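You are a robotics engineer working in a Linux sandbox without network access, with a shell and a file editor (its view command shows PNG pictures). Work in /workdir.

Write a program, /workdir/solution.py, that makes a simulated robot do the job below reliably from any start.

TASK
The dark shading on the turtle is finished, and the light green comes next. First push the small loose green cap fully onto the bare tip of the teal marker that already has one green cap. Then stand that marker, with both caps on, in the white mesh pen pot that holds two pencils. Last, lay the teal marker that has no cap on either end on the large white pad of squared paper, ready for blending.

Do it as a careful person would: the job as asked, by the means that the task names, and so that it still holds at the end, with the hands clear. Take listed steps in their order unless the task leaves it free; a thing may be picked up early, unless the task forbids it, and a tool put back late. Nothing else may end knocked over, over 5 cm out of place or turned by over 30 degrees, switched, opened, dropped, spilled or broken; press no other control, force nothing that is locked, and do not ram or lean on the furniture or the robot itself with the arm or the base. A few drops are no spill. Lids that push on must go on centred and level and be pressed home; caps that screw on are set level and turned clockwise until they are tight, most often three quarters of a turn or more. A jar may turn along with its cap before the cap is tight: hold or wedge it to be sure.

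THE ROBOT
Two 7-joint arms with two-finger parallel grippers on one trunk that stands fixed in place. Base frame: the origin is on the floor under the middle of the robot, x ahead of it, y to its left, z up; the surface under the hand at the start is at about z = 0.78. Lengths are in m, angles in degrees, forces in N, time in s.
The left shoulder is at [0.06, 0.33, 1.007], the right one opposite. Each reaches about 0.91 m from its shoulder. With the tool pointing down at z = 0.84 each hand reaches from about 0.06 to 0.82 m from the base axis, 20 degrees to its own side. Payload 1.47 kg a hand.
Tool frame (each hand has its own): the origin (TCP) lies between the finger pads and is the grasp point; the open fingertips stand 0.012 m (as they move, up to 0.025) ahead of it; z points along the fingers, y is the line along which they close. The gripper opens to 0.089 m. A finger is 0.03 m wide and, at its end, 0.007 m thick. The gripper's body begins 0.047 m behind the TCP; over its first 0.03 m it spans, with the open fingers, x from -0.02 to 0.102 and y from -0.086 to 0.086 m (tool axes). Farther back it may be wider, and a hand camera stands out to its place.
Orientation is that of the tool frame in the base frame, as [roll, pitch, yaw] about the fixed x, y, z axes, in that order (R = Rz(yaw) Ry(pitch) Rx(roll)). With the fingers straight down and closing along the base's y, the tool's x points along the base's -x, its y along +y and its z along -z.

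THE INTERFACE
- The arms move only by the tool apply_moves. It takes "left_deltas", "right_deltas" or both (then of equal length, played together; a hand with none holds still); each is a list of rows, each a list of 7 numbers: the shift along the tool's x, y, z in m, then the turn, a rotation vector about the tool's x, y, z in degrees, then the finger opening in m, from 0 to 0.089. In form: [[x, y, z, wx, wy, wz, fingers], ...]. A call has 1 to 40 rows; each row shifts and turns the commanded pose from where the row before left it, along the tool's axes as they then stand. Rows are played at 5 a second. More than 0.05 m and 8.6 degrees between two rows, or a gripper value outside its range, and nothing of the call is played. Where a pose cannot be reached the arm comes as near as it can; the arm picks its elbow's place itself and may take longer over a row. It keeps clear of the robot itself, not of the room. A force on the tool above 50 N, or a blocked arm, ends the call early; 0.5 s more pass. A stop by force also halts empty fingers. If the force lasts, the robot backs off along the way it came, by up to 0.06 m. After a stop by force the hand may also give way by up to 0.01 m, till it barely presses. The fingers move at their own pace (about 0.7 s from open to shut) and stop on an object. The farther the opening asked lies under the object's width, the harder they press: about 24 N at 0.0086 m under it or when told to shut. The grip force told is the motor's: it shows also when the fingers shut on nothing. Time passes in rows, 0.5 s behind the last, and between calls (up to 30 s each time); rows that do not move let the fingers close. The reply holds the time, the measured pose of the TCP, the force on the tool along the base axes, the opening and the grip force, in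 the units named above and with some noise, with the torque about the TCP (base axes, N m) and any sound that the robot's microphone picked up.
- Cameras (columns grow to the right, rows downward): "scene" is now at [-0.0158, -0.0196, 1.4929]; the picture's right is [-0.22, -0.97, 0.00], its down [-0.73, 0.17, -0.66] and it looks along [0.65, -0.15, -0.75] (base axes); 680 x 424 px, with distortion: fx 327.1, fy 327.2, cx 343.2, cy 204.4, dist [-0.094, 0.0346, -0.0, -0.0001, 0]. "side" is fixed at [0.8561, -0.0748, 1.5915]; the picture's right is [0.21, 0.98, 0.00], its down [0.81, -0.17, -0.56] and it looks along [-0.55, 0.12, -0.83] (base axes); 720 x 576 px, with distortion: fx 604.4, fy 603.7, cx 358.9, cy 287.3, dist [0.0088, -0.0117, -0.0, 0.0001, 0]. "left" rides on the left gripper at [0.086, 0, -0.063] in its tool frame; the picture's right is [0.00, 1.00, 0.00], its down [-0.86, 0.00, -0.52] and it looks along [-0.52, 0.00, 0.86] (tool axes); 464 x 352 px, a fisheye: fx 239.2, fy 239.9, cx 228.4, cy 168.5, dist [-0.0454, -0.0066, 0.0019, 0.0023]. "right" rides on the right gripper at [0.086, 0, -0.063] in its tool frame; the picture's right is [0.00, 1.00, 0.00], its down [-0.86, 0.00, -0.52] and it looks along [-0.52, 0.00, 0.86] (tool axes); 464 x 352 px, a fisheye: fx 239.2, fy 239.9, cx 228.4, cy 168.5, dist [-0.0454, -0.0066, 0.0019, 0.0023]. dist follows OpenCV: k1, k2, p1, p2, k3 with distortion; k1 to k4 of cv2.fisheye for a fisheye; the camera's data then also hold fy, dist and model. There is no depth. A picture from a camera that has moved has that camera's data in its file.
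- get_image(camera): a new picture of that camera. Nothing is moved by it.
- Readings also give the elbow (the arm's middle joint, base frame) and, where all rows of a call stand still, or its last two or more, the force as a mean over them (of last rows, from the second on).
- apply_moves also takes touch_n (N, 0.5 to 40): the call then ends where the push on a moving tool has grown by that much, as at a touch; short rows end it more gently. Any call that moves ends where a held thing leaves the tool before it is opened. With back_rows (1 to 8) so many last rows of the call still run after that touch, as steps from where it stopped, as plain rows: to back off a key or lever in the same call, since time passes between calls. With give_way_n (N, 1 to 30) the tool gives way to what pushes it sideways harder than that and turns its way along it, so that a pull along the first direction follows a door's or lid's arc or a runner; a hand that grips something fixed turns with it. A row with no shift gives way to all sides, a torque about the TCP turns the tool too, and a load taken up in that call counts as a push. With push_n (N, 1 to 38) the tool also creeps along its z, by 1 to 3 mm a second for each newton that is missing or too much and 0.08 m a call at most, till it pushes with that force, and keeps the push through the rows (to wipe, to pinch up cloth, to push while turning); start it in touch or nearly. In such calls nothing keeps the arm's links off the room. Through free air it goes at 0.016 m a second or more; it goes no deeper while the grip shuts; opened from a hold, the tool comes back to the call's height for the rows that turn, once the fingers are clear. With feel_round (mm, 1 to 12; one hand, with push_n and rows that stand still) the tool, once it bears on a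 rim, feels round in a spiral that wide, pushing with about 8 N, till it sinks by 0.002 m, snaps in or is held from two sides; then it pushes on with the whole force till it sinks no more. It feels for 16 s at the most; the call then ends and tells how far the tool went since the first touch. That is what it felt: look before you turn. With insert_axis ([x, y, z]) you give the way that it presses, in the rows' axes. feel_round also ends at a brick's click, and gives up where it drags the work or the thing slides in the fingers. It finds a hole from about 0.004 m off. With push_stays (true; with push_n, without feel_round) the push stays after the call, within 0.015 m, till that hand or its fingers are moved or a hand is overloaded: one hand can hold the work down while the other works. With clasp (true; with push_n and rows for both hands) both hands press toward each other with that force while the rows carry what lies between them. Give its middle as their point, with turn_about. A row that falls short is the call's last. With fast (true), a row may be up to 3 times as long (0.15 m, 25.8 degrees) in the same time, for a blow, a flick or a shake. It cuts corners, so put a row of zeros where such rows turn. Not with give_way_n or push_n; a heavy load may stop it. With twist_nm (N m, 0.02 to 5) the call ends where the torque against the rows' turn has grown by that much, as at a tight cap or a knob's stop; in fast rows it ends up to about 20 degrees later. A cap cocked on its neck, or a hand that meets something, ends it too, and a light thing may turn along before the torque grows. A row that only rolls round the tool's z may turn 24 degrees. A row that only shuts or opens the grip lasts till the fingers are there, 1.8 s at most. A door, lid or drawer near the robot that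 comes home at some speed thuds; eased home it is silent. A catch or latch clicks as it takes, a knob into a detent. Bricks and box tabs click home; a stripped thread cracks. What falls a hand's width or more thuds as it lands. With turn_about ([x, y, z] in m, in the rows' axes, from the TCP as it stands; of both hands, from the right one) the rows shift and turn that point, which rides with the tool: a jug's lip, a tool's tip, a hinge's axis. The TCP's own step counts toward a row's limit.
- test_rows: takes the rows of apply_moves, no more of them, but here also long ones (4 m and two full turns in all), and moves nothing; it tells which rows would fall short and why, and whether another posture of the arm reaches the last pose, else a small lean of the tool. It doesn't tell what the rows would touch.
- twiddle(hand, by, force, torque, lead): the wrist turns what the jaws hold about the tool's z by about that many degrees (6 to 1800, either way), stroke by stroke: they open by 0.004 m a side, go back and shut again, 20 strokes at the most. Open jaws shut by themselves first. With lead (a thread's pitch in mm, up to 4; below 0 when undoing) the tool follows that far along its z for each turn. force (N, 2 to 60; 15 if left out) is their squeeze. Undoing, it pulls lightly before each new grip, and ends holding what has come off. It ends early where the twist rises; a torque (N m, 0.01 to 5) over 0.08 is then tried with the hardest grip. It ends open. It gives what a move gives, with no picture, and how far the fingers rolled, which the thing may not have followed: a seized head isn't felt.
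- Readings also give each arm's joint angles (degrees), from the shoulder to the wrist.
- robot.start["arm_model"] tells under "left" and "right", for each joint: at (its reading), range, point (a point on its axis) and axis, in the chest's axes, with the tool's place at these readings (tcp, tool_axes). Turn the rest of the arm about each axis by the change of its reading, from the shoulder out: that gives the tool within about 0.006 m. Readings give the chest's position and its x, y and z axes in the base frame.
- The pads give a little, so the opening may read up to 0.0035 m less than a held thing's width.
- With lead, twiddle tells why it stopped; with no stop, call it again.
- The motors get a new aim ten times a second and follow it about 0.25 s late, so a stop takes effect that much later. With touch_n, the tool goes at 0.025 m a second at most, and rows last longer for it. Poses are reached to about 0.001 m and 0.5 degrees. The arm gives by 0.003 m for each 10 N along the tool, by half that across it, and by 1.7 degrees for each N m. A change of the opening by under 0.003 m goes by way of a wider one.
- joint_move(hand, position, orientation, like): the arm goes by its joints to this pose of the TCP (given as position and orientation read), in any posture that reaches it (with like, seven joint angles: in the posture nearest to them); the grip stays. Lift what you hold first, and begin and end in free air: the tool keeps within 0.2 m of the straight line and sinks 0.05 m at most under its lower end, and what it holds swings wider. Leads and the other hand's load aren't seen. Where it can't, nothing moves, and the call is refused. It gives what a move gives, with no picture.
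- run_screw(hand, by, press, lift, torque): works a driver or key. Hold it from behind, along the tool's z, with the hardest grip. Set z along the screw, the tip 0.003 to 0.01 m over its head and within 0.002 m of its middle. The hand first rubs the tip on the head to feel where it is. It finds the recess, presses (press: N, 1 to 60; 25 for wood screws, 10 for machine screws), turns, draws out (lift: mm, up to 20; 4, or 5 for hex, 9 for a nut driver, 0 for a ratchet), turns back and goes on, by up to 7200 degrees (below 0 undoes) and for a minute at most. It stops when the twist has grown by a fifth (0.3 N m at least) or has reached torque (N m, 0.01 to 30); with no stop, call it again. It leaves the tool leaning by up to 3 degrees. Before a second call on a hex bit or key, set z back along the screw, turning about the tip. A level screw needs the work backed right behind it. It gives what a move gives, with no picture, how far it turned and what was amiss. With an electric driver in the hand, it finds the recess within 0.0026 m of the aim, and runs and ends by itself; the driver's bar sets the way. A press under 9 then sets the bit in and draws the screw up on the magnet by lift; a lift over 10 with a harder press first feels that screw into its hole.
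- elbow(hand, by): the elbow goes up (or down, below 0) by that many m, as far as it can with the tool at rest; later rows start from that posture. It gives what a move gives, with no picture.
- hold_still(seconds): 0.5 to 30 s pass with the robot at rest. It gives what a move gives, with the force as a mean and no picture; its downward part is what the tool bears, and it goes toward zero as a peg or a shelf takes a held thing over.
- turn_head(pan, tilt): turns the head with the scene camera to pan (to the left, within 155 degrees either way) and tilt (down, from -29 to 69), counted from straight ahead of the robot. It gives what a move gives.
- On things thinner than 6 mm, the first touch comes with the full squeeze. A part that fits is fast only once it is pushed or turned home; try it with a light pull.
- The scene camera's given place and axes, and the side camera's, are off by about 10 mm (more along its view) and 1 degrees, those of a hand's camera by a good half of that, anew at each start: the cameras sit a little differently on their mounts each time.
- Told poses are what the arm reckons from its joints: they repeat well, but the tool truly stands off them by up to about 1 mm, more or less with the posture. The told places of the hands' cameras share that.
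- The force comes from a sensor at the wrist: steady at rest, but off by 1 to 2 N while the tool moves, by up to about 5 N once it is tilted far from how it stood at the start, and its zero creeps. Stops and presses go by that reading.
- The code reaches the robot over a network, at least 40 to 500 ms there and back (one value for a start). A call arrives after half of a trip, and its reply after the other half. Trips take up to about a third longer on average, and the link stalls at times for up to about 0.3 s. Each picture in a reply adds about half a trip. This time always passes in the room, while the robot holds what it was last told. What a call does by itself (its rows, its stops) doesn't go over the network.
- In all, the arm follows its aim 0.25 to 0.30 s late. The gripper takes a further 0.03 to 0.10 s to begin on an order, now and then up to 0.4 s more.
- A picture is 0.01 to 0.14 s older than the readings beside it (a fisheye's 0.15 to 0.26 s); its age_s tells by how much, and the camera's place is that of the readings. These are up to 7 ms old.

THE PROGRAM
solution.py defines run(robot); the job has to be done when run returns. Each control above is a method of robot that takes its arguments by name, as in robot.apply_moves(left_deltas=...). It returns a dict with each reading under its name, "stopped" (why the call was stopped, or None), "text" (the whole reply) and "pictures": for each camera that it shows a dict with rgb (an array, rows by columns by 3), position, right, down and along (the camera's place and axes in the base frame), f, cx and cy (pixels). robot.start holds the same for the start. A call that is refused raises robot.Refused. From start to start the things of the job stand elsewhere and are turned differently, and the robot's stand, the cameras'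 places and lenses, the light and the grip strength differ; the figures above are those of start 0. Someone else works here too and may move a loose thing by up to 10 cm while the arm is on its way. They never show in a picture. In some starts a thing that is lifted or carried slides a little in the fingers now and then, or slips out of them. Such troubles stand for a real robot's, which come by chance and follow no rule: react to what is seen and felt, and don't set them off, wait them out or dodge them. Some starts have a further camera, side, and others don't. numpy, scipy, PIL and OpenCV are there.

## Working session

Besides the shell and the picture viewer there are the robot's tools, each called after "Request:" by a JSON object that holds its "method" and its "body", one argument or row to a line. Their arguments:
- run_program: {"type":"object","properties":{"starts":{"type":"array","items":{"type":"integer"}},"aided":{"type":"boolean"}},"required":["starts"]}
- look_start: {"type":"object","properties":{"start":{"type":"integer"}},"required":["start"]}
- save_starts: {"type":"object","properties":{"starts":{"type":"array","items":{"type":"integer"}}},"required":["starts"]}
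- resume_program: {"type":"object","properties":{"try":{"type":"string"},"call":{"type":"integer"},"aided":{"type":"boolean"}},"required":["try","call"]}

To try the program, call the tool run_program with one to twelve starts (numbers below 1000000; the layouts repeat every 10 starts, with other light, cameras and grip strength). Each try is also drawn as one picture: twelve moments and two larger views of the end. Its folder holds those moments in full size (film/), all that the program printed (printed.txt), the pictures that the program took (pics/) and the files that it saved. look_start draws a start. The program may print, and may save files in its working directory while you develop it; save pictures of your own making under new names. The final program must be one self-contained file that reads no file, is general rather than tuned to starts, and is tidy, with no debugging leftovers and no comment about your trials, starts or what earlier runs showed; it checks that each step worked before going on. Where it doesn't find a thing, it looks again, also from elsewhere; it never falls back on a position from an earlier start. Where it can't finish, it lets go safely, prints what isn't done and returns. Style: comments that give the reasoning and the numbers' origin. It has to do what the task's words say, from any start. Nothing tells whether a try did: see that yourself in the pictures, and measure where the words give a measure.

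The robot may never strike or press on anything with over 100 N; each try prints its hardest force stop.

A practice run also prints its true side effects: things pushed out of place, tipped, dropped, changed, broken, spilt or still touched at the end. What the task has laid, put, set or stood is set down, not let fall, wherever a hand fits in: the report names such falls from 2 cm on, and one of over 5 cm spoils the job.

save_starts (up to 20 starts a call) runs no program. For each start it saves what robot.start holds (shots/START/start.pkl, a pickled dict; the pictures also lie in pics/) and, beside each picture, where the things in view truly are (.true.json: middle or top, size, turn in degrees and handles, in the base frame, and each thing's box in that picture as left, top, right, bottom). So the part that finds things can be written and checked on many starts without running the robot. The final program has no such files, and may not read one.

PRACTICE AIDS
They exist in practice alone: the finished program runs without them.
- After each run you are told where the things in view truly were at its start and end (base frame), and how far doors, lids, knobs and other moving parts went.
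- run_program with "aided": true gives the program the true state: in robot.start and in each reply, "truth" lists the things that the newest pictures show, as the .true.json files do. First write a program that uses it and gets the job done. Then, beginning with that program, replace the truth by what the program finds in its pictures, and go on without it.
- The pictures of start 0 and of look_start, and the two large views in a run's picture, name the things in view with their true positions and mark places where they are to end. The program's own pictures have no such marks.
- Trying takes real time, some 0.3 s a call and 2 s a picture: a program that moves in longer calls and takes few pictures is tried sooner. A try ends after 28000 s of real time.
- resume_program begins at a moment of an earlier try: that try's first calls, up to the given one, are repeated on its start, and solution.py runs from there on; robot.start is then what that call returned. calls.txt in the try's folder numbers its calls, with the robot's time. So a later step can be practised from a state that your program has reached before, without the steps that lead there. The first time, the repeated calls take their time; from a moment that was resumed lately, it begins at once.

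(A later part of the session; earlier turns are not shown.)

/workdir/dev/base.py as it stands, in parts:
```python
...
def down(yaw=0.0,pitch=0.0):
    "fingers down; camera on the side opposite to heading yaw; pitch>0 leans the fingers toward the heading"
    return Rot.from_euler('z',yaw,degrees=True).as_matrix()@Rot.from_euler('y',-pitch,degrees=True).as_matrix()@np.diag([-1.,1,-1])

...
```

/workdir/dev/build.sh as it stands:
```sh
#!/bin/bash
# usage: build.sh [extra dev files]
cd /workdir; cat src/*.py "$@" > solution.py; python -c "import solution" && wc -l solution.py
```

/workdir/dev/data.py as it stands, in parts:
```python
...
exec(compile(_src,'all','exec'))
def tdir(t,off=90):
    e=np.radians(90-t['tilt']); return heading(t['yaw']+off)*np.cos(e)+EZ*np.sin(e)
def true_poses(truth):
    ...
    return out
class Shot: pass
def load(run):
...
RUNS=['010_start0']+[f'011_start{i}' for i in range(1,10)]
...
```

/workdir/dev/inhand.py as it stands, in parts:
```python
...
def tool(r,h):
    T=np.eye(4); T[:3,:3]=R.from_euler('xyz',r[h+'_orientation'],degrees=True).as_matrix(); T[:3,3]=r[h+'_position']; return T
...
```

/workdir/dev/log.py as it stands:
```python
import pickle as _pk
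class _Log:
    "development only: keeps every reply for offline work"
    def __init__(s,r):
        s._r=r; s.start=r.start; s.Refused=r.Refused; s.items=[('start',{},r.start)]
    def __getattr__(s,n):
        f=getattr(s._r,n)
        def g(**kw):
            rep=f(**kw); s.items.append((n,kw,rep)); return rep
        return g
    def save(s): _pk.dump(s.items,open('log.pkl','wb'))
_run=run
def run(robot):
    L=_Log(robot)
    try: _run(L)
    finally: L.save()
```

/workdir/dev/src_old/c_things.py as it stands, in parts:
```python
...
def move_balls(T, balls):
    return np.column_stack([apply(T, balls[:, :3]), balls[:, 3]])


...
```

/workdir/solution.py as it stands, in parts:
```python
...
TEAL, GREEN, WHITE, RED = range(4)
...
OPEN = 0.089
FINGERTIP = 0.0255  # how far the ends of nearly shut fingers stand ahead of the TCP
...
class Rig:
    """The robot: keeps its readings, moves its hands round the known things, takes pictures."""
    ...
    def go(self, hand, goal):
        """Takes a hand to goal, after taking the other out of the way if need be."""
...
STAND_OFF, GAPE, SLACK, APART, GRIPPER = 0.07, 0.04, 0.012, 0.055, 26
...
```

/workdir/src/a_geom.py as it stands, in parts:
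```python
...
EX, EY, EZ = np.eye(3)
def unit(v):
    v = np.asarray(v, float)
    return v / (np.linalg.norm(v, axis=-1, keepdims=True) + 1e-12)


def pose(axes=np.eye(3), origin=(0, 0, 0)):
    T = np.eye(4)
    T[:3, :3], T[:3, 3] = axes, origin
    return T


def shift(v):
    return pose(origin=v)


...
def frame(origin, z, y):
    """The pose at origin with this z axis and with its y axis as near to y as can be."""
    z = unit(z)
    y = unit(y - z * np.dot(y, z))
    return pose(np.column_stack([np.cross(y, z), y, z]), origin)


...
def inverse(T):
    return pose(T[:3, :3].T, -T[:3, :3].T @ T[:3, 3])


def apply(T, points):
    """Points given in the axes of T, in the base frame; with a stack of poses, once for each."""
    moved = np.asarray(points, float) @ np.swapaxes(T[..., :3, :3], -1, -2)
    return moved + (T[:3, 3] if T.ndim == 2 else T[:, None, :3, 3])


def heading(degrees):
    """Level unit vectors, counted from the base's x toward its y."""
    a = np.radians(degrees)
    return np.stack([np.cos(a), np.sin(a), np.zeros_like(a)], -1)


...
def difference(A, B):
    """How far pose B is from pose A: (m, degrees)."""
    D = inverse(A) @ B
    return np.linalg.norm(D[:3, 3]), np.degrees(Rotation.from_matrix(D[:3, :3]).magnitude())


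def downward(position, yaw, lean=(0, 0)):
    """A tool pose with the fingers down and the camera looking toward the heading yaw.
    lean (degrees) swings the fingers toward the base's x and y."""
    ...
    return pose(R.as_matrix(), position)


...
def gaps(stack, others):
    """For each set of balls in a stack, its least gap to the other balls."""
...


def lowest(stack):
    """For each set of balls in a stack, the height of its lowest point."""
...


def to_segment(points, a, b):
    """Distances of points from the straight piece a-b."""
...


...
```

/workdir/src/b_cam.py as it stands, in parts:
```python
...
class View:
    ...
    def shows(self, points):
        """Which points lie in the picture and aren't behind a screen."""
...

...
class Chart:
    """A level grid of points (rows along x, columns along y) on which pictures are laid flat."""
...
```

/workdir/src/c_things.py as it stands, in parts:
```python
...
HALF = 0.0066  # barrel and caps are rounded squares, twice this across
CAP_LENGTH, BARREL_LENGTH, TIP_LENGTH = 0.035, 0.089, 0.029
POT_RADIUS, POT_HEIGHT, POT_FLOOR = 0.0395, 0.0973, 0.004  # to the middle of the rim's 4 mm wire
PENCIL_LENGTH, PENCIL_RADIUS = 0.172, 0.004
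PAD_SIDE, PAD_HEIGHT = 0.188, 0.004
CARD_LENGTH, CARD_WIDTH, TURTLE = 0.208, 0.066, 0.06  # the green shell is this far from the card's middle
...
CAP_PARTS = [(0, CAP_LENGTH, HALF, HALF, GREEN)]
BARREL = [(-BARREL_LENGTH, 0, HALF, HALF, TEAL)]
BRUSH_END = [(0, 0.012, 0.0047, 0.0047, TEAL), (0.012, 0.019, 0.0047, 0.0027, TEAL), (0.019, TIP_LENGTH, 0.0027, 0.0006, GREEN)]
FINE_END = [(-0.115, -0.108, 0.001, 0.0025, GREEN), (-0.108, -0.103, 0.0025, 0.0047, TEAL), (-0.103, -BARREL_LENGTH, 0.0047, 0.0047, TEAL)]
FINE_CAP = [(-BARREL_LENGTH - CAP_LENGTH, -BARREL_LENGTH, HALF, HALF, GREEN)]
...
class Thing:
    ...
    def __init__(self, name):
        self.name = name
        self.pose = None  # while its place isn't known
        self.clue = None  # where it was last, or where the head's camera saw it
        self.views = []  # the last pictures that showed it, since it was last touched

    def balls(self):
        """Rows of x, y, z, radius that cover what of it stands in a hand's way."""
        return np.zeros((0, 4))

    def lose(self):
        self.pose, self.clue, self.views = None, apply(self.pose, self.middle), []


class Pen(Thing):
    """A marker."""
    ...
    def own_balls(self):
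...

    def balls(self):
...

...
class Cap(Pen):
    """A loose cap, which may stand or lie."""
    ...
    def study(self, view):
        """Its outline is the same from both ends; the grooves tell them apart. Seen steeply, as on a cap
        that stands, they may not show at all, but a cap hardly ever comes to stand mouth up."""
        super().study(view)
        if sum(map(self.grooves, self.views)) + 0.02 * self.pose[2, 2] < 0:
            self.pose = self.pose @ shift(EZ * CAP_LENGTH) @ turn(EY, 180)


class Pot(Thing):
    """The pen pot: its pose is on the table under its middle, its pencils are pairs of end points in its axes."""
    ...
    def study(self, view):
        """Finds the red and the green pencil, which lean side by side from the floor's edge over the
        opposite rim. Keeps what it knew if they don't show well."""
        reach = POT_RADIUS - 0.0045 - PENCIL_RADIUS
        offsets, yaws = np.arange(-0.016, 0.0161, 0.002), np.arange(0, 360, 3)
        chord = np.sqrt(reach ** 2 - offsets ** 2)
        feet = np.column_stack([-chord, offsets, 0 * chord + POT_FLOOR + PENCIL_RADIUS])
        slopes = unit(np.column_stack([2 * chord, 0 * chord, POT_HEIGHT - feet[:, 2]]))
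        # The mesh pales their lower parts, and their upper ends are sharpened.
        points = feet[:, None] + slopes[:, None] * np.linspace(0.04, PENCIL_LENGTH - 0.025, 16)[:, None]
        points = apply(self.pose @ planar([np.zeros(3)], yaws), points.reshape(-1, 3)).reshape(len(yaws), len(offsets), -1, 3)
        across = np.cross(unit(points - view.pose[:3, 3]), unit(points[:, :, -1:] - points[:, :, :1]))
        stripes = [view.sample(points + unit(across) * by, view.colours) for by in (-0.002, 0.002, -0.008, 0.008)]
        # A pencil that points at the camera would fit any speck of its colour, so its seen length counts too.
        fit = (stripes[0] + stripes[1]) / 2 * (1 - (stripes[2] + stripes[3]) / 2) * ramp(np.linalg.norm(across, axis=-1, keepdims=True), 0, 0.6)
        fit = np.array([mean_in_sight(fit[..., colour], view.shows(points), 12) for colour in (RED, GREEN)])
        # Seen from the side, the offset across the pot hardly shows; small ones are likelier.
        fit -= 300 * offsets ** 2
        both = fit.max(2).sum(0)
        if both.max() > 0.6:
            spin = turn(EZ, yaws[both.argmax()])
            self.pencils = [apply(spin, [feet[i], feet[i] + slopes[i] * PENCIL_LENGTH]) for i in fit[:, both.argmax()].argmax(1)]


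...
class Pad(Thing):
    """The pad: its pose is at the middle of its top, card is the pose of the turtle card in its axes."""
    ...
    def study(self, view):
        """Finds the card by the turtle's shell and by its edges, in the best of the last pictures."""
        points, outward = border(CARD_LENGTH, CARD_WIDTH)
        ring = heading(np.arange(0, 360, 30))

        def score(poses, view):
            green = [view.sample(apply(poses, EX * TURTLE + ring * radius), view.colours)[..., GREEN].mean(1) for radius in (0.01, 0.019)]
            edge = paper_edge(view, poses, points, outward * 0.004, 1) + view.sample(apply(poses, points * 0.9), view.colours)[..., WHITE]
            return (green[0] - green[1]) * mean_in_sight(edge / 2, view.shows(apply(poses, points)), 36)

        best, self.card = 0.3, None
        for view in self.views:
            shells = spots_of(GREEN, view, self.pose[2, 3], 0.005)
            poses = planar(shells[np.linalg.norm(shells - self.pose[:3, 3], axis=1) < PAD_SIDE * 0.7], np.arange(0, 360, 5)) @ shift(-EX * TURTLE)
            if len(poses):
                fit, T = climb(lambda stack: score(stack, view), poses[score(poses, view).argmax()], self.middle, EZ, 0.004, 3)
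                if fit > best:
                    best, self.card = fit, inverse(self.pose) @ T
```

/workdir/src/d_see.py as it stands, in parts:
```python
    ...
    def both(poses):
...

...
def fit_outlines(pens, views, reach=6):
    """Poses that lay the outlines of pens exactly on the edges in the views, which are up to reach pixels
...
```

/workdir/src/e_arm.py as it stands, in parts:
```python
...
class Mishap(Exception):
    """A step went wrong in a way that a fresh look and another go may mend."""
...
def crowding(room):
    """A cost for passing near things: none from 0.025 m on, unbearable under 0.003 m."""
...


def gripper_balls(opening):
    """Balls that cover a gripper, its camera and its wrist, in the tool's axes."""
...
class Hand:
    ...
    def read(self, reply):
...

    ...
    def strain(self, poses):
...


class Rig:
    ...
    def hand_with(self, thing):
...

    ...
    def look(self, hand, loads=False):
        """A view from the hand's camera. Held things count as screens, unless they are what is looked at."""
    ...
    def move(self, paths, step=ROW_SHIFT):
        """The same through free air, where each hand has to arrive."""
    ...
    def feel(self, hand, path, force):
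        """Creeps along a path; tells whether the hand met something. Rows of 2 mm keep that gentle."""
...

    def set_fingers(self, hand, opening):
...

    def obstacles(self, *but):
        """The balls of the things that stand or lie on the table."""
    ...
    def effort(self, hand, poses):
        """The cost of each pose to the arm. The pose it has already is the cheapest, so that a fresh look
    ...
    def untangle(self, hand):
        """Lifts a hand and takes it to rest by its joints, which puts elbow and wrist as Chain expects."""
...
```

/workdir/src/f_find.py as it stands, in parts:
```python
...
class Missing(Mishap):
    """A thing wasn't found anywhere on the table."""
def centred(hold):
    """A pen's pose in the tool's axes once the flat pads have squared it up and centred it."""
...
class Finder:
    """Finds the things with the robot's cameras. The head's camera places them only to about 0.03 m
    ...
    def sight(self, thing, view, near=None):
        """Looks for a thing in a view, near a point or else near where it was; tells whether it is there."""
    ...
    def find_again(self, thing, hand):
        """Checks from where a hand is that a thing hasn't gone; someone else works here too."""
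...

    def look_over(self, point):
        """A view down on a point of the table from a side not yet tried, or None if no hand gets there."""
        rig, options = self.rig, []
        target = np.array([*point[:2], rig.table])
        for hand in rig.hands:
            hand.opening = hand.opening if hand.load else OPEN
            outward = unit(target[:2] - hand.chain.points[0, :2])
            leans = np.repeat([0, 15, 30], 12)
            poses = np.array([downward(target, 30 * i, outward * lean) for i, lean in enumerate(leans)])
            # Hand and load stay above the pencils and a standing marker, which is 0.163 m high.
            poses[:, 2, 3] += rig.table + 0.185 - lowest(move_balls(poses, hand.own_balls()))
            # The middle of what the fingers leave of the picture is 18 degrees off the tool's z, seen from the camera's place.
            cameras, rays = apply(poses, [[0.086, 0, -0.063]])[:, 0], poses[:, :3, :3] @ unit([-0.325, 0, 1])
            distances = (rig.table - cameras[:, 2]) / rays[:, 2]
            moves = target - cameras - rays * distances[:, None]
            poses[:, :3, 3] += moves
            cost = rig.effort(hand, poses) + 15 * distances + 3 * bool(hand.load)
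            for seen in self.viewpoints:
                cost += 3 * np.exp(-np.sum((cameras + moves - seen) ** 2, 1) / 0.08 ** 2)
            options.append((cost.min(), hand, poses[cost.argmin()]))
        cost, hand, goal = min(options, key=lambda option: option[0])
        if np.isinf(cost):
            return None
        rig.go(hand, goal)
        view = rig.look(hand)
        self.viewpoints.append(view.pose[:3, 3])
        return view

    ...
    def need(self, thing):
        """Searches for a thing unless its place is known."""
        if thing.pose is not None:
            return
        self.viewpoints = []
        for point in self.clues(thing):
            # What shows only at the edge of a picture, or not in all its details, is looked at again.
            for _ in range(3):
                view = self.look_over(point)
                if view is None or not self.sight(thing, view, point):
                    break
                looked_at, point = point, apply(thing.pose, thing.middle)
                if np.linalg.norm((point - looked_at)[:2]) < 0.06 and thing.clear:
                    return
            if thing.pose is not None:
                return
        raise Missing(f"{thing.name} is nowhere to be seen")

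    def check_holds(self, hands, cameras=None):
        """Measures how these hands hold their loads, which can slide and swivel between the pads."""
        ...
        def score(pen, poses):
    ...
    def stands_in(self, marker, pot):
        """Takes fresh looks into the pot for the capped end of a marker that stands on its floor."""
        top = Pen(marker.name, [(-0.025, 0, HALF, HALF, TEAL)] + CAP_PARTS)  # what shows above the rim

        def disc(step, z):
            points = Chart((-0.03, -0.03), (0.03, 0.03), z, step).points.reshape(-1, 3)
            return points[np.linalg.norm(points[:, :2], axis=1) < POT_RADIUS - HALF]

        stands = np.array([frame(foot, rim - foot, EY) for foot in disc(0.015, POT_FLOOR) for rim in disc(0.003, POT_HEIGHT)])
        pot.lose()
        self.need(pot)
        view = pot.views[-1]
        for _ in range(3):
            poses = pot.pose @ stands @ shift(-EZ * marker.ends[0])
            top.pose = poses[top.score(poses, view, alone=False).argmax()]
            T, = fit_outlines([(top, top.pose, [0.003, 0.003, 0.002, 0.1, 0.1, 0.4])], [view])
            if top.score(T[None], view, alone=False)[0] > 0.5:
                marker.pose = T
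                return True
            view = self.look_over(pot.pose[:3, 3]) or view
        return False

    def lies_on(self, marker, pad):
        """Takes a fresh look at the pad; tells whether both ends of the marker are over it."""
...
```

```bash
cd /workdir && python - <<'E'
p='/workdir/src/f_find.py'; s=open(p).read()
a=s.index('            # What shows only at the edge'); b=s.index('        raise Missing(')
s=s[:a]+'''            # What shows only at the edge of a picture, or not in all its details, is looked at again.
            confirmed = False
            for _ in range(3):
                view = self.look_over(point)
                if view and self.sight(thing, view, point):
                    looked_at, point = point, apply(thing.pose, thing.middle)
                    confirmed = np.linalg.norm((point - looked_at)[:2]) < 0.06
                if thing.pose is None or confirmed and thing.clear:
                    break
            if confirmed:
                return
            thing.pose, thing.views = None, []
'''+s[b:]
s=s.replace('''        view = pot.views[-1]
        for _ in range(3):
            poses = pot.pose''','''        for again in range(3):
            view = again and self.look_over(pot.pose[:3, 3]) or pot.views[-1]
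            poses = pot.pose''').replace('''            view = self.look_over(pot.pose[:3, 3]) or view
''','')
open(p,'w').write(s)
p='/workdir/src/c_things.py'; s=open(p).read()
s=s.replace('''        self.views = []  # the last pictures that showed it, since it was last touched
''','''        self.views = []  # the last pictures that showed it, since it was last touched
        self.clear = True  # whether these showed its details
''')
s=s.replace('''        if sum(map(self.grooves, self.views)) + 0.02 * self.pose[2, 2] < 0:
''','''        evidence = sum(map(self.grooves, self.views)) + 0.02 * self.pose[2, 2]
        self.clear = abs(evidence) > 0.008
        if evidence < 0:
''')
s=s.replace('''        if both.max() > 0.6:
''','''        self.clear = both.max() > 0.6
        if self.clear:
''')
s=s.replace('''                    best, self.card = fit, inverse(self.pose) @ T
''','''                    best, self.card = fit, inverse(self.pose) @ T
        self.clear = self.card is not None
''')
open(p,'w').write(s)
E
cat > src/g_job.py <<'E'


# ---------------------------------------------------------------- the job

STAND_OFF = 0.07  # from this far before a grasp the hand's camera has the thing in the middle of its picture
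APART = 0.06  # between the marker's shoulder and the cap's mouth when they first meet: 0.03 m from the tip


class Job:
    def __init__(self, robot):
        self.marker = Pen("the marker with the green cap", FINE_CAP + BARREL + BRUSH_END)
        self.bare = Pen("the marker without caps", FINE_END + BARREL + BRUSH_END)
        self.cap, self.pot, self.pad = Cap("the loose cap"), Pot("the pen pot"), Pad("the pad")
        self.rig = Rig(robot, [self.marker, self.bare, self.cap, self.pot, self.pad])
        self.finder = Finder(self.rig)

    # ------------------------------------------------------------ picking up

    def grasps(self, pen):
        """Tool poses that take hold of a pen or cap where it is, and how awkward each hold is."""
        origin, axis, side = pen.pose[:3, 3], pen.pose[:3, 2], pen.pose[:3, 1]
        options = []  # (where the fingertips end, the line they close along, lean toward the camera's side, cost)
        if abs(axis[2]) > 0.7:
            # It stands. The fingers take the upper half, so the cameras see the half with the mouth;
            # if the mouth is up, only fingers that come from the side leave it free.
            top = apply(pen.pose, [0, 0, max(pen.ends, key=lambda z: z * axis[2])])
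            leans = (0, 15, 30, 45, 60) if axis[2] > 0 else (60,)
            options = [(top - EZ * 0.019, apply(turn(EZ, spin), side), lean, lean / 60) for spin in (0, 90, 180, 270) for lean in leans]
        else:
            across = unit(np.cross(axis, EZ))  # puts the camera on the side that the axis points to
            if pen is self.cap:  # leaning toward the mouth leaves room for the other hand
                spots = [(0.024, -1, lean, abs(lean - 35) / 20) for lean in (35, 20, 5)] + [(0.024, 1, -20, 1.5)]
            elif pen is self.bare:
                spots = [(-BARREL_LENGTH / 2 + by, way, lean, abs(lean) / 30 + abs(by) * 50)
                         for by in (0, 0.025, -0.025) for way in (1, -1) for lean in (0, 15, 30, -10)]
            elif self.cap not in self.rig.things:  # by an end, leaning so that the gripper stays above the pot's rim
                spots = [(z, way, lean, (45 - lean) / 20) for z, way in ((0.014, -1), (-0.014 - BARREL_LENGTH, 1)) for lean in (45, 30, 15)]
            else:  # near the tip, yet far enough that the fingers don't hide it
                spots = [(-0.034 - by, way, lean, abs(lean) / 30 + (way < 0) * 2 + by * 70)
                         for by in (0, 0.03) for way in (1, -1) for lean in (0, 15, 30, -10)]
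            for z, way, lean, cost in spots:
                # The lower corner of a finger ends 2 mm above what the thing lies on.
                tips = origin + axis * z + EZ * (0.002 - HALF + 0.013 * abs(np.sin(np.radians(lean))))
                options.append((tips, across * way, lean, cost))
        poses = [frame(tips, -EZ, y) @ turn(EY, lean) @ shift(-EZ * FINGERTIP) for tips, y, lean, _ in options]
        return np.array(poses), np.array([option[3] for option in options], float)

    def best_grasp(self, hand, pen, then=()):
        """The best grasp for this hand and its cost; then are poses of which the thing is to reach one."""
        rig = self.rig
        poses, cost = self.grasps(pen)
        before, others = poses @ shift(-EZ * STAND_OFF), rig.obstacles(pen)
        room = np.minimum(gaps(move_balls(poses, gripper_balls(GAPE)), others), gaps(move_balls(before, gripper_balls(OPEN)), others))
        cost += hand.strain(poses) + rig.effort(hand, before) + crowding(room)
        if len(then):
            cost += [min(10, hand.strain(then @ inverse(pen.pose) @ T).min()) for T in poses]
        return poses[cost.argmin()], cost.min()

    def pick_up(self, hand, pen, then=()):
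        rig, finder = self.rig, self.finder
        seen = False
        for _ in range(6):
            finder.need(pen)
            grasp, cost = self.best_grasp(hand, pen, then)
            if np.isinf(cost):
                pen.lose()
                raise Mishap(f"the {hand.name} hand can't take {pen.name} where it is")
            above = grasp @ shift(-EZ * STAND_OFF)
            far, angle = difference(hand.pose, above)
            if seen and far < 0.02 and angle < 25:
                break
            hand.opening = OPEN
            rig.go(hand, above)
            seen = finder.find_again(pen, hand)
        else:
            raise Mishap(f"{pen.name} doesn't stay in view")
        hand.opening = GAPE
        rig.move({hand: [above, grasp @ shift(-EZ * 0.035)]})
        if rig.feel(hand, [grasp], 3):
            rig.move({hand: [shift(EZ * 0.001) @ hand.pose]})
        # The fingers shut only if they are down and the thing is still between them.
        if difference(hand.pose, grasp)[0] < 0.005 and finder.still_there(pen, hand):
            rig.set_fingers(hand, 0)
            if abs(hand.width - 2 * HALF) < 0.003:
                hand.load, hand.hold, pen.views = pen, centred(inverse(hand.pose) @ pen.pose), []
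                lifted = shift(EZ * 0.004) @ hand.pose
                rig.move({hand: [lifted, lifted @ shift(-EZ * 0.04)]}, step=0.015)
                return
            rig.set_fingers(hand, GAPE)
        pen.lose()
        rig.move({hand: [above]})
        raise Mishap(f"the fingers missed {pen.name}")

    def fetch(self, hand, pen, then=()):
        """Gets a thing into this hand, by way of the other one and the table if it is out of reach."""
        if hand.load is pen:
            return
        other = self.rig.other(hand)
        if other.load is pen:
            self.put_down(other)
        self.put_down(hand)
        self.finder.need(pen)
        if np.isinf(self.best_grasp(hand, pen)[1]):
            self.put_down(other)
            self.pick_up(other, pen)
            self.put_down(other)
        self.pick_up(hand, pen, then)

    def take(self, pen, then):
        """The hand that holds a pen, after picking it up with the one that suits where it is to go."""
        hand = self.rig.hand_with(pen)
        if not hand:
            self.finder.need(pen)
            hand = min(self.rig.hands, key=lambda hand: self.best_grasp(hand, pen, then)[1])
            self.fetch(hand, pen, then)
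        return hand

    # ------------------------------------------------------------ setting down

    def best_place(self, hand, places, cost, height):
        """Of poses for the held thing, the tool pose for the one that suits the hand best, coming from
        this height above it; None if it reaches none."""
        rig, poses = self.rig, places @ inverse(hand.hold)
        fingers = move_balls(poses, gripper_balls(AJAR))
        cost = cost + hand.strain(poses) + rig.effort(hand, shift(EZ * height) @ poses) + crowding(gaps(fingers, rig.obstacles()))
        cost[lowest(fingers) < rig.table - 0.002] = np.inf
        return poses[cost.argmin()] if np.isfinite(cost.min()) else None

    def let_go(self, hand):
        """Opens just enough and draws the fingers straight back."""
        hand.load = None
        self.rig.set_fingers(hand, AJAR)
        self.rig.move({hand: [hand.pose @ shift(-EZ * STAND_OFF)]}, step=0.015)

    def set_down(self, hand, goal):
        """Lowers the held thing until it bears on something, and lets go if that is about at goal."""
        start, name = hand.pose, hand.load.name
        # The force reading wavers while the arm moves, so only a second early stop counts.
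        for _ in range(2):
            self.rig.feel(hand, [shift(-EZ * 0.008) @ goal], 2.5)
            if hand.pose[2, 3] - goal[2, 3] < 0.007:
                return self.let_go(hand)
        self.rig.move({hand: [start]}, step=0.01)
        raise Mishap(f"{name} met something on its way down")

    def put_down(self, hand):
        """Sets what the hand holds on a free spot of the table which both hands reach."""
        if not hand.load:
            return
        rig, pen, places = self.rig, hand.load, []
        for x, y, yaw in itertools.product((0.32, 0.38, 0.44), np.arange(-0.14, 0.23, 0.06), np.arange(0, 360, 45)):
            places += [frame([x, y, rig.table + HALF], heading(yaw), EZ) @ turn(EZ, roll) @ shift(-pen.middle) for roll in (0, 90, 180, 270)]
            if pen is self.cap:  # best on its mouth, since that is how it is best taken
                places.append(frame([x, y, rig.table], EZ, heading(yaw)))
        places = np.array(places)
        cost = 5 * np.abs(places[:, 1, 3] - 0.04) - places[:, 2, 2] + crowding(gaps(move_balls(places, pen.own_balls()), rig.obstacles()) - 0.05)
        goal = self.best_place(hand, places, cost, 0.03)
        if goal is None:
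            raise Mishap(f"there is no place to put {pen.name} down")
        rig.go(hand, shift(EZ * 0.03) @ goal)
        self.set_down(hand, goal)

    def deliver(self, pen, target, places, height):
        """Takes a marker to a height above one of the places() at a target, looks again from there at
        the target and at how the fingers hold the marker by now, and sets it down."""
        rig, finder = self.rig, self.finder
        finder.need(target)
        hand, seen = self.take(pen, places()[0]), False
        for _ in range(6):
            finder.need(target)
            goal = self.best_place(hand, *places(), height)
            if goal is None:
                self.put_down(hand)
                target.lose()
                raise Mishap(f"the {hand.name} hand can't get {pen.name} to {target.name} as it holds it")
            above = shift(EZ * height) @ goal
            far, angle = difference(hand.pose, above)
            if seen and far < 0.012 and angle < 8:
                rig.move({hand: [above]})
                return self.set_down(hand, goal)
            rig.go(hand, above)
            finder.check_holds([hand])
            seen = finder.find_again(target, hand)
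        raise Mishap(f"{target.name} doesn't stay in view")

    # ------------------------------------------------------------ step 1: the cap

    def take_marker_and_cap(self):
        """The holder of the marker and the capper. The capper has to reach the pot too: its hold at the
        marker's very end is the one that can stand it there."""
        rig, marker, cap = self.rig, self.marker, self.cap
        for thing in (self.pot, self.bare, cap, marker):
            self.finder.need(thing)
        holder = rig.hand_with(marker) or rig.hand_with(cap) and rig.other(rig.hand_with(cap))
        if not holder:
            over_pot = [downward(self.pot.pose[:3, 3] + EZ * 0.25, yaw) for yaw in (0, 90, 180, 270)]
            holder = min(rig.hands, key=lambda hand: min(10, self.best_grasp(hand, marker)[1]) + min(10, self.best_grasp(rig.other(hand), cap)[1])
                         + min(30, rig.other(hand).strain(over_pot).min()) + (hand.side < 0))
        capper = rig.other(holder)
        # Passing one thing over may take the other out of its hand.
        for hand, pen in ((holder, marker), (capper, cap), (holder, marker)):
            self.fetch(hand, pen)
        if capper.load is not cap:
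            raise Mishap("the cap had to be put down to pass the marker over")
        return holder, capper

    def meeting(self, holder, capper):
        """Where the marker is best held out and how the cap is turned about it, or None."""
        rig = self.rig
        places = np.array([frame([x, y, rig.table + z], heading(way) * np.cos(rise) + EZ * np.sin(rise), heading(way + 90)) @ turn(EZ, roll)
                           for x, y, z in itertools.product((0.42, 0.50), (-0.08, 0.02, 0.10, 0.18), (0.11, 0.15))
                           for way in capper.side * np.array([60, 90, 120]) for rise in np.radians([0, 15, 30, 45])
                           for roll in (0, 40, -40, 180, 220, 140)])

        def cost(hand, poses):
            stack = move_balls(poses, hand.own_balls())
            room = np.minimum(gaps(stack, rig.obstacles()) - 0.02, lowest(stack) - rig.table - CLUTTER - 0.005)
            return rig.effort(hand, poses) + crowding(room) + 0.3 * np.arccos(np.clip(-poses[:, 2, 2], -1, 1)) ** 2

        first = cost(holder, places @ inverse(holder.hold)) + 3 * places[:, 2, 3]  # low, so that nothing can fall far
        best, options = np.argsort(first)[:400], []
        for roll in (turn(EZ, degrees) for degrees in (0, 90, 180, 270)):
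            between = holder.hold @ roll @ inverse(capper.hold)
            fingers = gripper_balls(2 * HALF)
            room = gaps(move_balls([between], fingers), np.vstack([fingers, move_balls(holder.hold, self.marker.own_balls()[:-4])]))[0]
            # With the two pairs of fingers crosswise, each camera sees the error that the other can't.
            total = first[best] + crowding(room) + abs(between[1, 1])
            total += np.mean([cost(capper, places[best] @ shift(EZ * gap) @ roll @ inverse(capper.hold)) for gap in (0, APART)], 0)
            options += [(each, place, roll) for each, place in zip(total, places[best]) if np.isfinite(each)]
        for _, place, roll in sorted(options, key=lambda option: option[0])[:40]:
            left, right = holder.balls([place @ inverse(holder.hold)])[0], capper.balls([place @ roll @ inverse(capper.hold)])[0]
            if min(gaps([left[-7:]], right), gaps([right[-7:]], left)) > 0.02:  # their forearms
                return place, roll
        return None

    def cap_marker(self):
        rig, finder, marker, cap = self.rig, self.finder, self.marker, self.cap
        holder, capper = self.take_marker_and_cap()
        plan = self.meeting(holder, capper)
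        if plan is None:
            self.put_down(capper)
            self.put_down(holder)
            raise Mishap("tip and cap can't be brought together as they are held")
        place, roll = plan

        def capper_at(gap):
            return marker.pose @ shift(EZ * gap) @ roll @ inverse(capper.hold)

        def miss():
            return inverse(marker.pose) @ cap.pose

        goals = {capper: place @ shift(EZ * APART) @ roll @ inverse(capper.hold), holder: place @ inverse(holder.hold)}
        if any(difference(hand.pose, goal)[0] > 0.02 for hand, goal in goals.items()):
            rig.go(capper, goals[capper], 0.02)
            rig.go(holder, place @ shift(-EZ * 0.03) @ inverse(holder.hold), 0.01)
            rig.go(capper, goals[capper], 0.01)
        rig.move({hand: [goal] for hand, goal in goals.items()}, step=0.015)
        # Look and correct till the mouth is on the marker's axis, just ahead of the tip.
        near = TIP_LENGTH + 0.006
        for _ in range(7):
            finder.check_holds([holder, capper])
            if np.hypot(*miss()[:2, 3]) < 0.0007 and abs(miss()[2, 3] - near) < 0.003 and miss()[2, 2] > np.cos(np.radians(1.5)):
                break
            rig.move({capper: [capper_at(near)]}, step=0.01)
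        # The cap slides on freely up to its last 4 mm, which take about 11 N. Both arms give, hence the long way.
        rig.heard = ""
        rig.feel(capper, [capper_at(TIP_LENGTH), capper_at(-0.004)], 4)
        gap = miss()[2, 3]
        for force in (12, 20):
            if gap < 0.007 and "snap" not in rig.heard:
                rig.feel(capper, [capper_at(-0.02)], force)
        if rig.heard.rfind("snap") <= rig.heard.rfind("pop"):
            rig.move({capper: [capper_at(TIP_LENGTH), capper_at(APART)]}, step=0.005)
            if abs(gap - TIP_LENGTH) < 0.004:  # the tip met the cap's closed end
                capper.hold = capper.hold @ shift(EZ * CAP_LENGTH) @ turn(EY, 180)
            raise Mishap("the cap didn't snap on")
        marker.parts = FINE_CAP + BARREL + CAP_PARTS
        rig.things.remove(cap)
        capper.load, capper.hold = marker, capper.hold @ inverse(roll)
        self.let_go(holder)
        finder.check_holds([capper], rig.hands)

    # ------------------------------------------------------------ step 2: the pot

    def places_in_pot(self):
        """Poses of the marker upright in the pot, in the room on either side of the pencils, and their costs."""
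        pot, (low, high) = self.pot, self.marker.ends
        if not pot.pencils:
            pot.lose()
            raise Mishap("the pencils in the pot don't show")
        spots = (heading(np.arange(0, 360, 10))[:, None] * np.arange(0.012, 0.028, 0.002)[:, None]).reshape(-1, 3)
        room = POT_RADIUS - np.linalg.norm(spots, axis=1)
        for foot, top in pot.pencils:
            room = np.minimum(room, to_segment(spots, foot * [1, 1, 0], top * [1, 1, 0]) - PENCIL_RADIUS)
        along = unit((pot.pencils[0][1] - pot.pencils[0][0]) * [1, 1, 0])
        side = np.cross(EZ, along)
        places, cost = [], []
        for way in (1, -1):
            best = np.argmax(np.where(spots @ side * way > 0, room - 0.05 * np.abs(spots @ along), -1))
            for up, spin in itertools.product((1, -1), range(0, 360, 45)):
                foot = spots[best] + EZ * (POT_FLOOR + (-low if up > 0 else high))
                places.append(pot.pose @ frame(foot, EZ * up, apply(turn(EZ, spin), side)))
                cost.append((0.016 - room[best]) / 0.005 + 0.3 * (spin % 90 > 0))
        return np.array(places), np.array(cost)

    def stand_marker(self):
        marker, pot = self.marker, self.pot
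        # A marker that isn't in a hand may be in the pot already.
        if self.rig.hand_with(marker) or not self.finder.stands_in(marker, pot):
            self.deliver(marker, pot, self.places_in_pot, POT_HEIGHT + 0.012)
            if not self.finder.stands_in(marker, pot):
                marker.lose()
                raise Mishap("the marker isn't seen standing in the pot")

    # ------------------------------------------------------------ step 3: the pad

    def places_on_pad(self):
        """Poses of the marker flat on the pad, and a cost for coming near its edges or the card."""
        pad, z = self.pad, np.linspace(*self.bare.ends, 9)
        grid = np.arange(-0.08, 0.081, 0.005)
        x, y, yaw = [a.ravel() for a in np.meshgrid(grid, grid, np.arange(0, 180, 5))]
        points = np.column_stack([x, y, 0 * x])[:, None] + heading(yaw)[:, None] * (z - z.mean())[:, None]
        room = edge = PAD_SIDE / 2 - np.abs(points).max((1, 2))
        if pad.card is not None:
            outside = np.abs(apply(inverse(pad.card), points)[..., :2]) - [CARD_LENGTH / 2, CARD_WIDTH / 2]
            room = np.minimum(edge, outside.max(2).min(1) - HALF)
        cost = np.where(edge > 0.008, (room.max() - room) / 0.005 + np.hypot(x, y) * 5, np.inf)
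        best = np.argsort(cost)[:40]
        places = [pad.pose @ frame([x[i], y[i], HALF], heading(yaw[i] + flip), EZ) @ turn(EZ, roll) @ shift(-self.bare.middle)
                  for i in best for flip in (0, 180) for roll in (0, 90, 180, 270)]
        return np.array(places), np.repeat(cost[best], 8)

    def lay_marker(self):
        self.deliver(self.bare, self.pad, self.places_on_pad, 0.09)
        if not self.finder.lies_on(self.bare, self.pad):
            raise Mishap("the marker isn't seen lying on the pad")

    # ------------------------------------------------------------ all of it

    def start_afresh(self):
        """Empties both hands and takes them to rest, each as far as it goes."""
        for action, hand in itertools.product((self.put_down, self.rig.withdraw), self.rig.hands):
            try:
                action(hand)
            except Mishap as mishap:
                print("While clearing the hands:", mishap)

    def carry_out(self):
        rig = self.rig
        steps = [("getting the cameras ready", self.finder.get_ready), ("capping the marker", self.cap_marker),
                 ("standing it in the pot", self.stand_marker), ("laying the other marker on the pad", self.lay_marker)]
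        searches = 0
        while steps and rig.mishaps < 12 and searches < 3:
            try:
                for hand in rig.hands:
                    if hand.tangled:
                        rig.untangle(hand)
                steps[0][1]()
                steps, rig.mishaps = steps[1:], 0
            except Mishap as mishap:
                print(f"While {steps[0][0]}: {mishap}.")
                rig.mishaps += 1
                searches += isinstance(mishap, Missing)
                if rig.mishaps % 4 == 0:
                    self.start_afresh()
        self.start_afresh()
        print("Not done: " + ", ".join(name for name, _ in steps) + "." if steps else "The job is done.")


def run(robot):
    Job(robot).carry_out()
E
python - <<'E'
p='/workdir/src/f_find.py'; s=open(p).read()
s=s.replace('''    def look_over(self, point):''','''    def still_there(self, pen, hand):
        """Whether a pen is where it was, now that the open fingers are round it and hide much of it."""
        view = self.rig.look(hand)
        T, = fit_outlines([(pen, shift(apply(pen.pose, pen.middle)), [0.002, 0.002, 0.001, 0.01, 0.01, 0.03])], [view], 10)
        return pen.score(T[None], view, alone=False)[0] > 0.3

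    def look_over(self, point):''')
open(p,'w').write(s)
E
dev/build.sh
```

```text
1579 solution.py
```

```bash
cd /workdir && python - <<'E'
p='/workdir/src/c_things.py'; s=open(p).read()
s=s.replace('''    def lose(self):
        self.pose, self.clue, self.views = None, apply(self.pose, self.middle), []
''','''    def lose(self):
        if self.pose is not None:
            self.pose, self.clue, self.views = None, apply(self.pose, self.middle), []
''')
open(p,'w').write(s)
p='/workdir/src/g_job.py'; s=open(p).read()
a=s.index('        # A marker that isn\'t in a hand may'); b=s.index('    # ------------------------------------------------------------ step 3')
s=s[:a]+'''        self.finder.need(pot)
        # A marker that was last known near the pot may be in it already.
        if marker.pose is None and np.linalg.norm((marker.clue - pot.pose[:3, 3])[:2]) < 0.12 and self.finder.stands_in(marker, pot):
            return
        self.deliver(marker, pot, self.places_in_pot, POT_HEIGHT + 0.012)
        if not self.finder.stands_in(marker, pot):
            marker.lose()
            raise Mishap("the marker isn't seen standing in the pot")

'''+s[b:]
open(p,'w').write(s)
E
cd dev && cat > t20.py <<'E'
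from data import *
from multiprocessing import Pool
import time
def mk(k,capped=False):
    return Cap('C') if k=='C' else Pen(k,{'M':FINE_CAP+BARREL+(CAP_PARTS if capped else BRUSH_END),'B':FINE_END+BARREL+BRUSH_END}[k])
def job(run):
    out=[]; S=load(run); rng=np.random.default_rng(0)
    top = Pen('t', [(-0.025, 0, HALF, HALF, TEAL)] + CAP_PARTS)
    def disc(step, z):
        points = Chart((-0.03, -0.03), (0.03, 0.03), z, step).points.reshape(-1, 3)
        return points[np.linalg.norm(points[:, :2], axis=1) < POT_RADIUS - HALF]
    stands = np.array([frame(foot, rim - foot, EY) for foot in disc(0.015, POT_FLOOR) for rim in disc(0.003, POT_HEIGHT)])
    neg=0
    for s in S:
        if s.cam not in s.tool: continue
        v=s.view; T=s.tool[s.cam]
        if abs(s.width[s.cam]-0.04)<0.003:
            for k in 'MCB':
                if k in s.known and k not in s.held and np.linalg.norm(apply(s.known[k],[0,0,0.02 if k=='C' else -0.04])-T[:3,3])<0.035:
                    r=[]
                    for off in ([0,0,0],[0.002,0.002,0],[0.0,0.012,0],[0.012,0,0],[0.03,0.03,0]):
                        pen=mk(k); pen.pose=shift(T[:3,:3]@off*[1,1,0])@s.known[k]
                        P,=fit_outlines([(pen, shift(apply(pen.pose, pen.middle)), [0.002, 0.002, 0.001, 0.01, 0.01, 0.03])], [v], 10)
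                        r.append(round(float(pen.score(P[None],v,False)[0]),2))
                    out.append(f'grasp {run[-1]} {s.i} {k} {r}')
        if 'pot' in s.true and np.linalg.norm((s.true['pot']-v.pose)[:2,3])<0.2 and v.shows(apply(s.true['pot'],[0,0,0.14])) and 'M' not in s.held:
            inside='M' in s.known and np.linalg.norm((s.known['M']-s.true['pot'])[:2,3])<0.06
            if not inside:
                neg+=1
                if neg>2: continue
            t=time.time(); poses=s.true['pot']@stands@shift(EZ*0.124)
            sc=top.score(poses,v,False); top.pose=poses[sc.argmax()]
            P,=fit_outlines([(top, top.pose, [0.003, 0.003, 0.002, 0.1, 0.1, 0.4])], [v])
            out.append(f"pot {run[-1]} {s.i} {inside} {sc.max():.2f} {top.score(P[None],v,False)[0]:.2f} err {np.round((P-s.known['M'])[:3,3]*1e3) if inside else ''} t{time.time()-t:.1f}")
    return out
with Pool(2) as p: R=sum(p.map(job,RUNS),[])
print('\n'.join(sorted(R)))
E
python t20.py
```

```text
grasp 0 25 M [0.85, 0.82, 0.09, 0.55, 0.0]
grasp 0 32 C [0.97, 0.95, 0.01, 0.57, 0.0]
grasp 0 69 B [0.87, 0.86, 0.03, 0.67, 0.0]
grasp 1 24 M [0.93, 0.93, 0.11, 0.53, 0.0]
grasp 1 31 C [0.95, 0.95, 0.01, 0.54, 0.0]
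grasp 2 129 B [0.7, 0.7, 0.07, 0.5, 0.0]
grasp 2 24 M [0.93, 0.92, 0.12, 0.76, 0.0]
grasp 2 31 C [0.98, 0.97, 0.02, 0.51, 0.0]
grasp 3 24 M [0.9, 0.9, 0.1, 0.75, 0.0]
grasp 3 31 C [0.98, 0.95, 0.0, 0.53, 0.0]
grasp 3 67 B [0.79, 0.79, 0.08, 0.54, 0.0]
grasp 4 24 M [0.91, 0.91, 0.09, 0.57, 0.0]
grasp 4 31 C [1.0, 0.99, 0.01, 0.53, 0.0]
grasp 4 67 B [0.78, 0.77, 0.08, 0.53, 0.0]
grasp 5 24 M [0.9, 0.91, 0.11, 0.73, 0.0]
grasp 5 31 C [0.99, 0.97, 0.0, 0.5, 0.0]
grasp 5 68 B [0.69, 0.69, 0.05, 0.48, 0.0]
grasp 6 24 M [0.92, 0.91, 0.03, 0.69, 0.0]
grasp 6 31 C [0.98, 0.98, 0.02, 0.49, 0.0]
grasp 6 48 C [0.97, 0.95, 0.0, 0.49, 0.0]
grasp 6 72 C [0.23, 0.29, 0.21, 0.23, 0.0]
grasp 7 24 M [0.91, 0.91, 0.12, 0.69, 0.0]
grasp 7 31 C [0.95, 0.95, 0.01, 0.5, 0.0]
grasp 7 75 B [0.74, 0.73, 0.06, 0.51, 0.0]
grasp 8 24 M [0.95, 0.95, 0.07, 0.59, 0.0]
grasp 9 24 M [0.92, 0.91, 0.11, 0.77, 0.0]
grasp 9 31 C [0.92, 0.9, 0.0, 0.58, 0.0]
grasp 9 94 B [0.77, 0.78, 0.07, 0.55, 0.0]
pot 0 64 True 0.63 0.71 err [-1.  2.  0.] t0.3
pot 1 13 False 0.36 0.34 err  t0.4
pot 1 16 False 0.00 0.00 err  t0.3
pot 2 10 False 0.31 0.29 err  t0.6
pot 2 124 True 0.55 0.60 err [-1. -2.  0.] t0.4
pot 2 19 False 0.34 0.27 err  t0.5
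pot 3 10 False 0.32 0.24 err  t0.3
pot 3 13 False 0.25 0.11 err  t0.3
pot 3 61 True 0.46 0.45 err [-0. -1. -3.] t0.3
pot 4 13 False 0.20 0.16 err  t0.5
pot 4 62 True 0.52 0.63 err [ 4.  3. -3.] t0.3
pot 5 13 False 0.03 0.02 err  t0.3
pot 5 61 True 0.71 0.69 err [ 1. -0.  0.] t0.3
pot 6 10 False 0.25 0.23 err  t0.4
pot 6 19 False 0.32 0.27 err  t0.3
pot 7 10 False 0.28 0.26 err  t0.3
pot 7 19 False 0.18 0.14 err  t0.4
pot 7 69 True 0.60 0.76 err [-0.  0. -5.] t0.5
pot 8 13 False 0.28 0.28 err  t0.3
pot 8 16 False 0.30 0.22 err  t0.3
pot 9 13 False 0.27 0.15 err  t0.3
pot 9 89 True 0.51 0.65 err [ 2. -1.  1.] t0.3
```

```bash
cd /workdir && sed -i 's/view, alone=False)\[0\] > 0.3$/view, alone=False)[0] > 0.4/; s/top.score(T\[None\], view, alone=False)\[0\] > 0.5:/top.score(T[None], view, alone=False)[0] > 0.45:/' src/f_find.py && python - <<'E'
src=open('dev/data.py').read()
tp=src[src.index('def tdir'):src.index('class Shot')]
open('dev/trace.py','w').write('''

# development only: a trace of what the program saw, beside the truth where a run is aided
import pickle as _pk, time as _time, traceback as _tb
'''+tp+'''
class _Log:
    def __init__(s,r):
        s._r=r; s.start=r.start; s.Refused=r.Refused; s.items=[('start',{},r.start)]; s.t=0; s.true=true_poses(r.start.get('truth')); s.known=dict(s.true); s.lines=[]
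    def __getattr__(s,n):
        f=getattr(s._r,n)
        def g(**kw):
            rep=f(**kw); s.items.append((n,kw,rep)); s.t=rep.get('time_s',s.t)
            if n=='get_image': s.true=true_poses(rep.get('truth')); s.known.update(s.true)
            elif rep.get('heard') or (rep.get('stopped') and 'touch_n' not in kw) or 'out of reach' in rep.get('text',''):
                tx=rep.get('text',''); _tr('!!',rep.get('heard',''),(rep.get('stopped') or '')[:90] if 'touch_n' not in kw else '',tx[tx.find('out of reach'):][:160] if 'out of reach' in tx else '')
            return rep
        return g
_L=None
def _tr(*a): _L.lines.append(f"{len(_L.items)-1} t{_L.t:.0f} "+' '.join(str(x) for x in a))
def _key(th): return 'pot' if isinstance(th,Pot) else 'pad' if isinstance(th,Pad) else 'C' if isinstance(th,Cap) else 'B' if 'without' in th.name else 'M'
def _mm(v,d=1): return str(np.round(np.asarray(v)*1e3,d).tolist()).replace(' ','')
def _err(th):
    k=_key(th)
    if k not in _L.true or th.pose is None: return ''
    T=_L.true[k]; a=np.degrees(np.arccos(np.clip(T[:3,2]@th.pose[:3,2],-1,1)))
    return f"err{_mm(apply(th.pose,th.middle)-apply(T,th.middle))} {a:.0f}deg"
def _wrap(cls,name,after):
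    f=getattr(cls,name)
    def g(self,*a,**k):
        t=_time.process_time()
        try: r=f(self,*a,**k)
        except Mishap as m:
            if cls is not Job: _tr('x',name,m)
            raise
        after(self,r,_time.process_time()-t,*a,**k); return r
    setattr(cls,name,g)
_loc=locate; _last={}
def locate(thing,*a,**k):
    r=_loc(thing,*a,**k); _last[_key(thing)]=[(round(float(x[0]),2),round(float(x[1]),2)) for x in r[:2]]; return r
_wrap(Finder,'sight',lambda s,r,t,th,v,near=None:_tr('sight',_key(th),r,str(_last[_key(th)]).replace(' ',''),_mm(apply(th.pose,th.middle),0) if r else ('TRUE '+_mm(_L.true[_key(th)][:3,3],0) if _key(th) in _L.true else ''),_err(th) if r else '','' if th.clear else 'unclear',f'cpu{t:.1f}' if t>1.5 else ''))
_wrap(Finder,'likenesses',lambda s,r,t,th,v:_tr('clue',_key(th),_last[_key(th)],[_mm(x[:2],0) for x in r[:2]],'true',_mm(apply(_L.known[_key(th)],th.middle)[:2],0) if _key(th) in _L.known else ''))
_wrap(Finder,'still_there',lambda s,r,t,*a:None if r else _tr('still_there',r))
_wrap(Finder,'stands_in',lambda s,r,t,m,p:_tr('stands_in',r,_err(m)))
_wrap(Finder,'lies_on',lambda s,r,t,m,p:_tr('lies_on',r,_mm(apply(inverse(p.pose)@m.pose,np.outer(m.ends,EZ)),0)))
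_wrap(Finder,'get_ready',lambda s,r,t:_tr('ready',round(s.rig.table,4),f'cpu{t:.1f}'))
_ch=Finder.check_holds
def _check(self,hands,cameras=None):
    old=[h.hold for h in hands]
    try: _ch(self,hands,cameras)
    except Mishap as m: _tr('x hold',m); raise
    s=''
    for h,o in zip(hands,old):
        D=h.hold@inverse(o); s+=f" {_key(h.load)} slid{_mm(apply(D,EZ*0.015)-EZ*0.015)} {np.degrees(np.arcsin(D[0,2])):.1f}d {_err(h.load)}"
    if len(hands)==2:
        D=inverse(hands[0].load.pose)@hands[1].load.pose; s+=f" | miss{_mm(D[:3,3])} {np.degrees(np.arccos(min(1,D[2,2]))):.1f}d"
    _tr('hold',s)
Finder.check_holds=_check
def _felt(s,r,t,hand,path,force):
    o=s.other(hand); x=''
    if hand.load and o.load: x='gap '+_mm((inverse(o.load.pose)@hand.load.pose)[:3,3])
    _tr('feel',hand.name,force,r,'left',_mm(difference(hand.pose,path[-1])[0]),x,_L.items[-1][2].get(hand.name+'_ft_force'))
_wrap(Rig,'feel',_felt)
_wrap(Rig,'set_fingers',lambda s,r,t,hand,o:_tr('fingers',hand.name,o,hand.width))
_wrap(Rig,'withdraw',lambda s,r,t,hand:_tr('withdraw',hand.name))
_wrap(Rig,'untangle',lambda s,r,t,hand:_tr('untangle',hand.name))
_wrap(Job,'meeting',lambda s,r,t,h,c:_tr('meeting',h.name,r and (_mm(r[0][:3,3],0),np.round(r[0][:3,2],2).tolist()),f'cpu{t:.1f}'))
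_print=print
def print(*a): _tr('PRINT',*a); _print(*a)
_run=run
def run(robot):
    global _L
    _L=_Log(robot)
    try: _run(_L)
    except BaseException: _tr(_tb.format_exc()); raise
    finally:
        open('trace.txt','w').write('\\n'.join(_L.lines)+'\\n'); _pk.dump(_L.items,open('log.pkl','wb'))
''')
E
dev/build.sh dev/trace.py
```

```text
1682 solution.py
```

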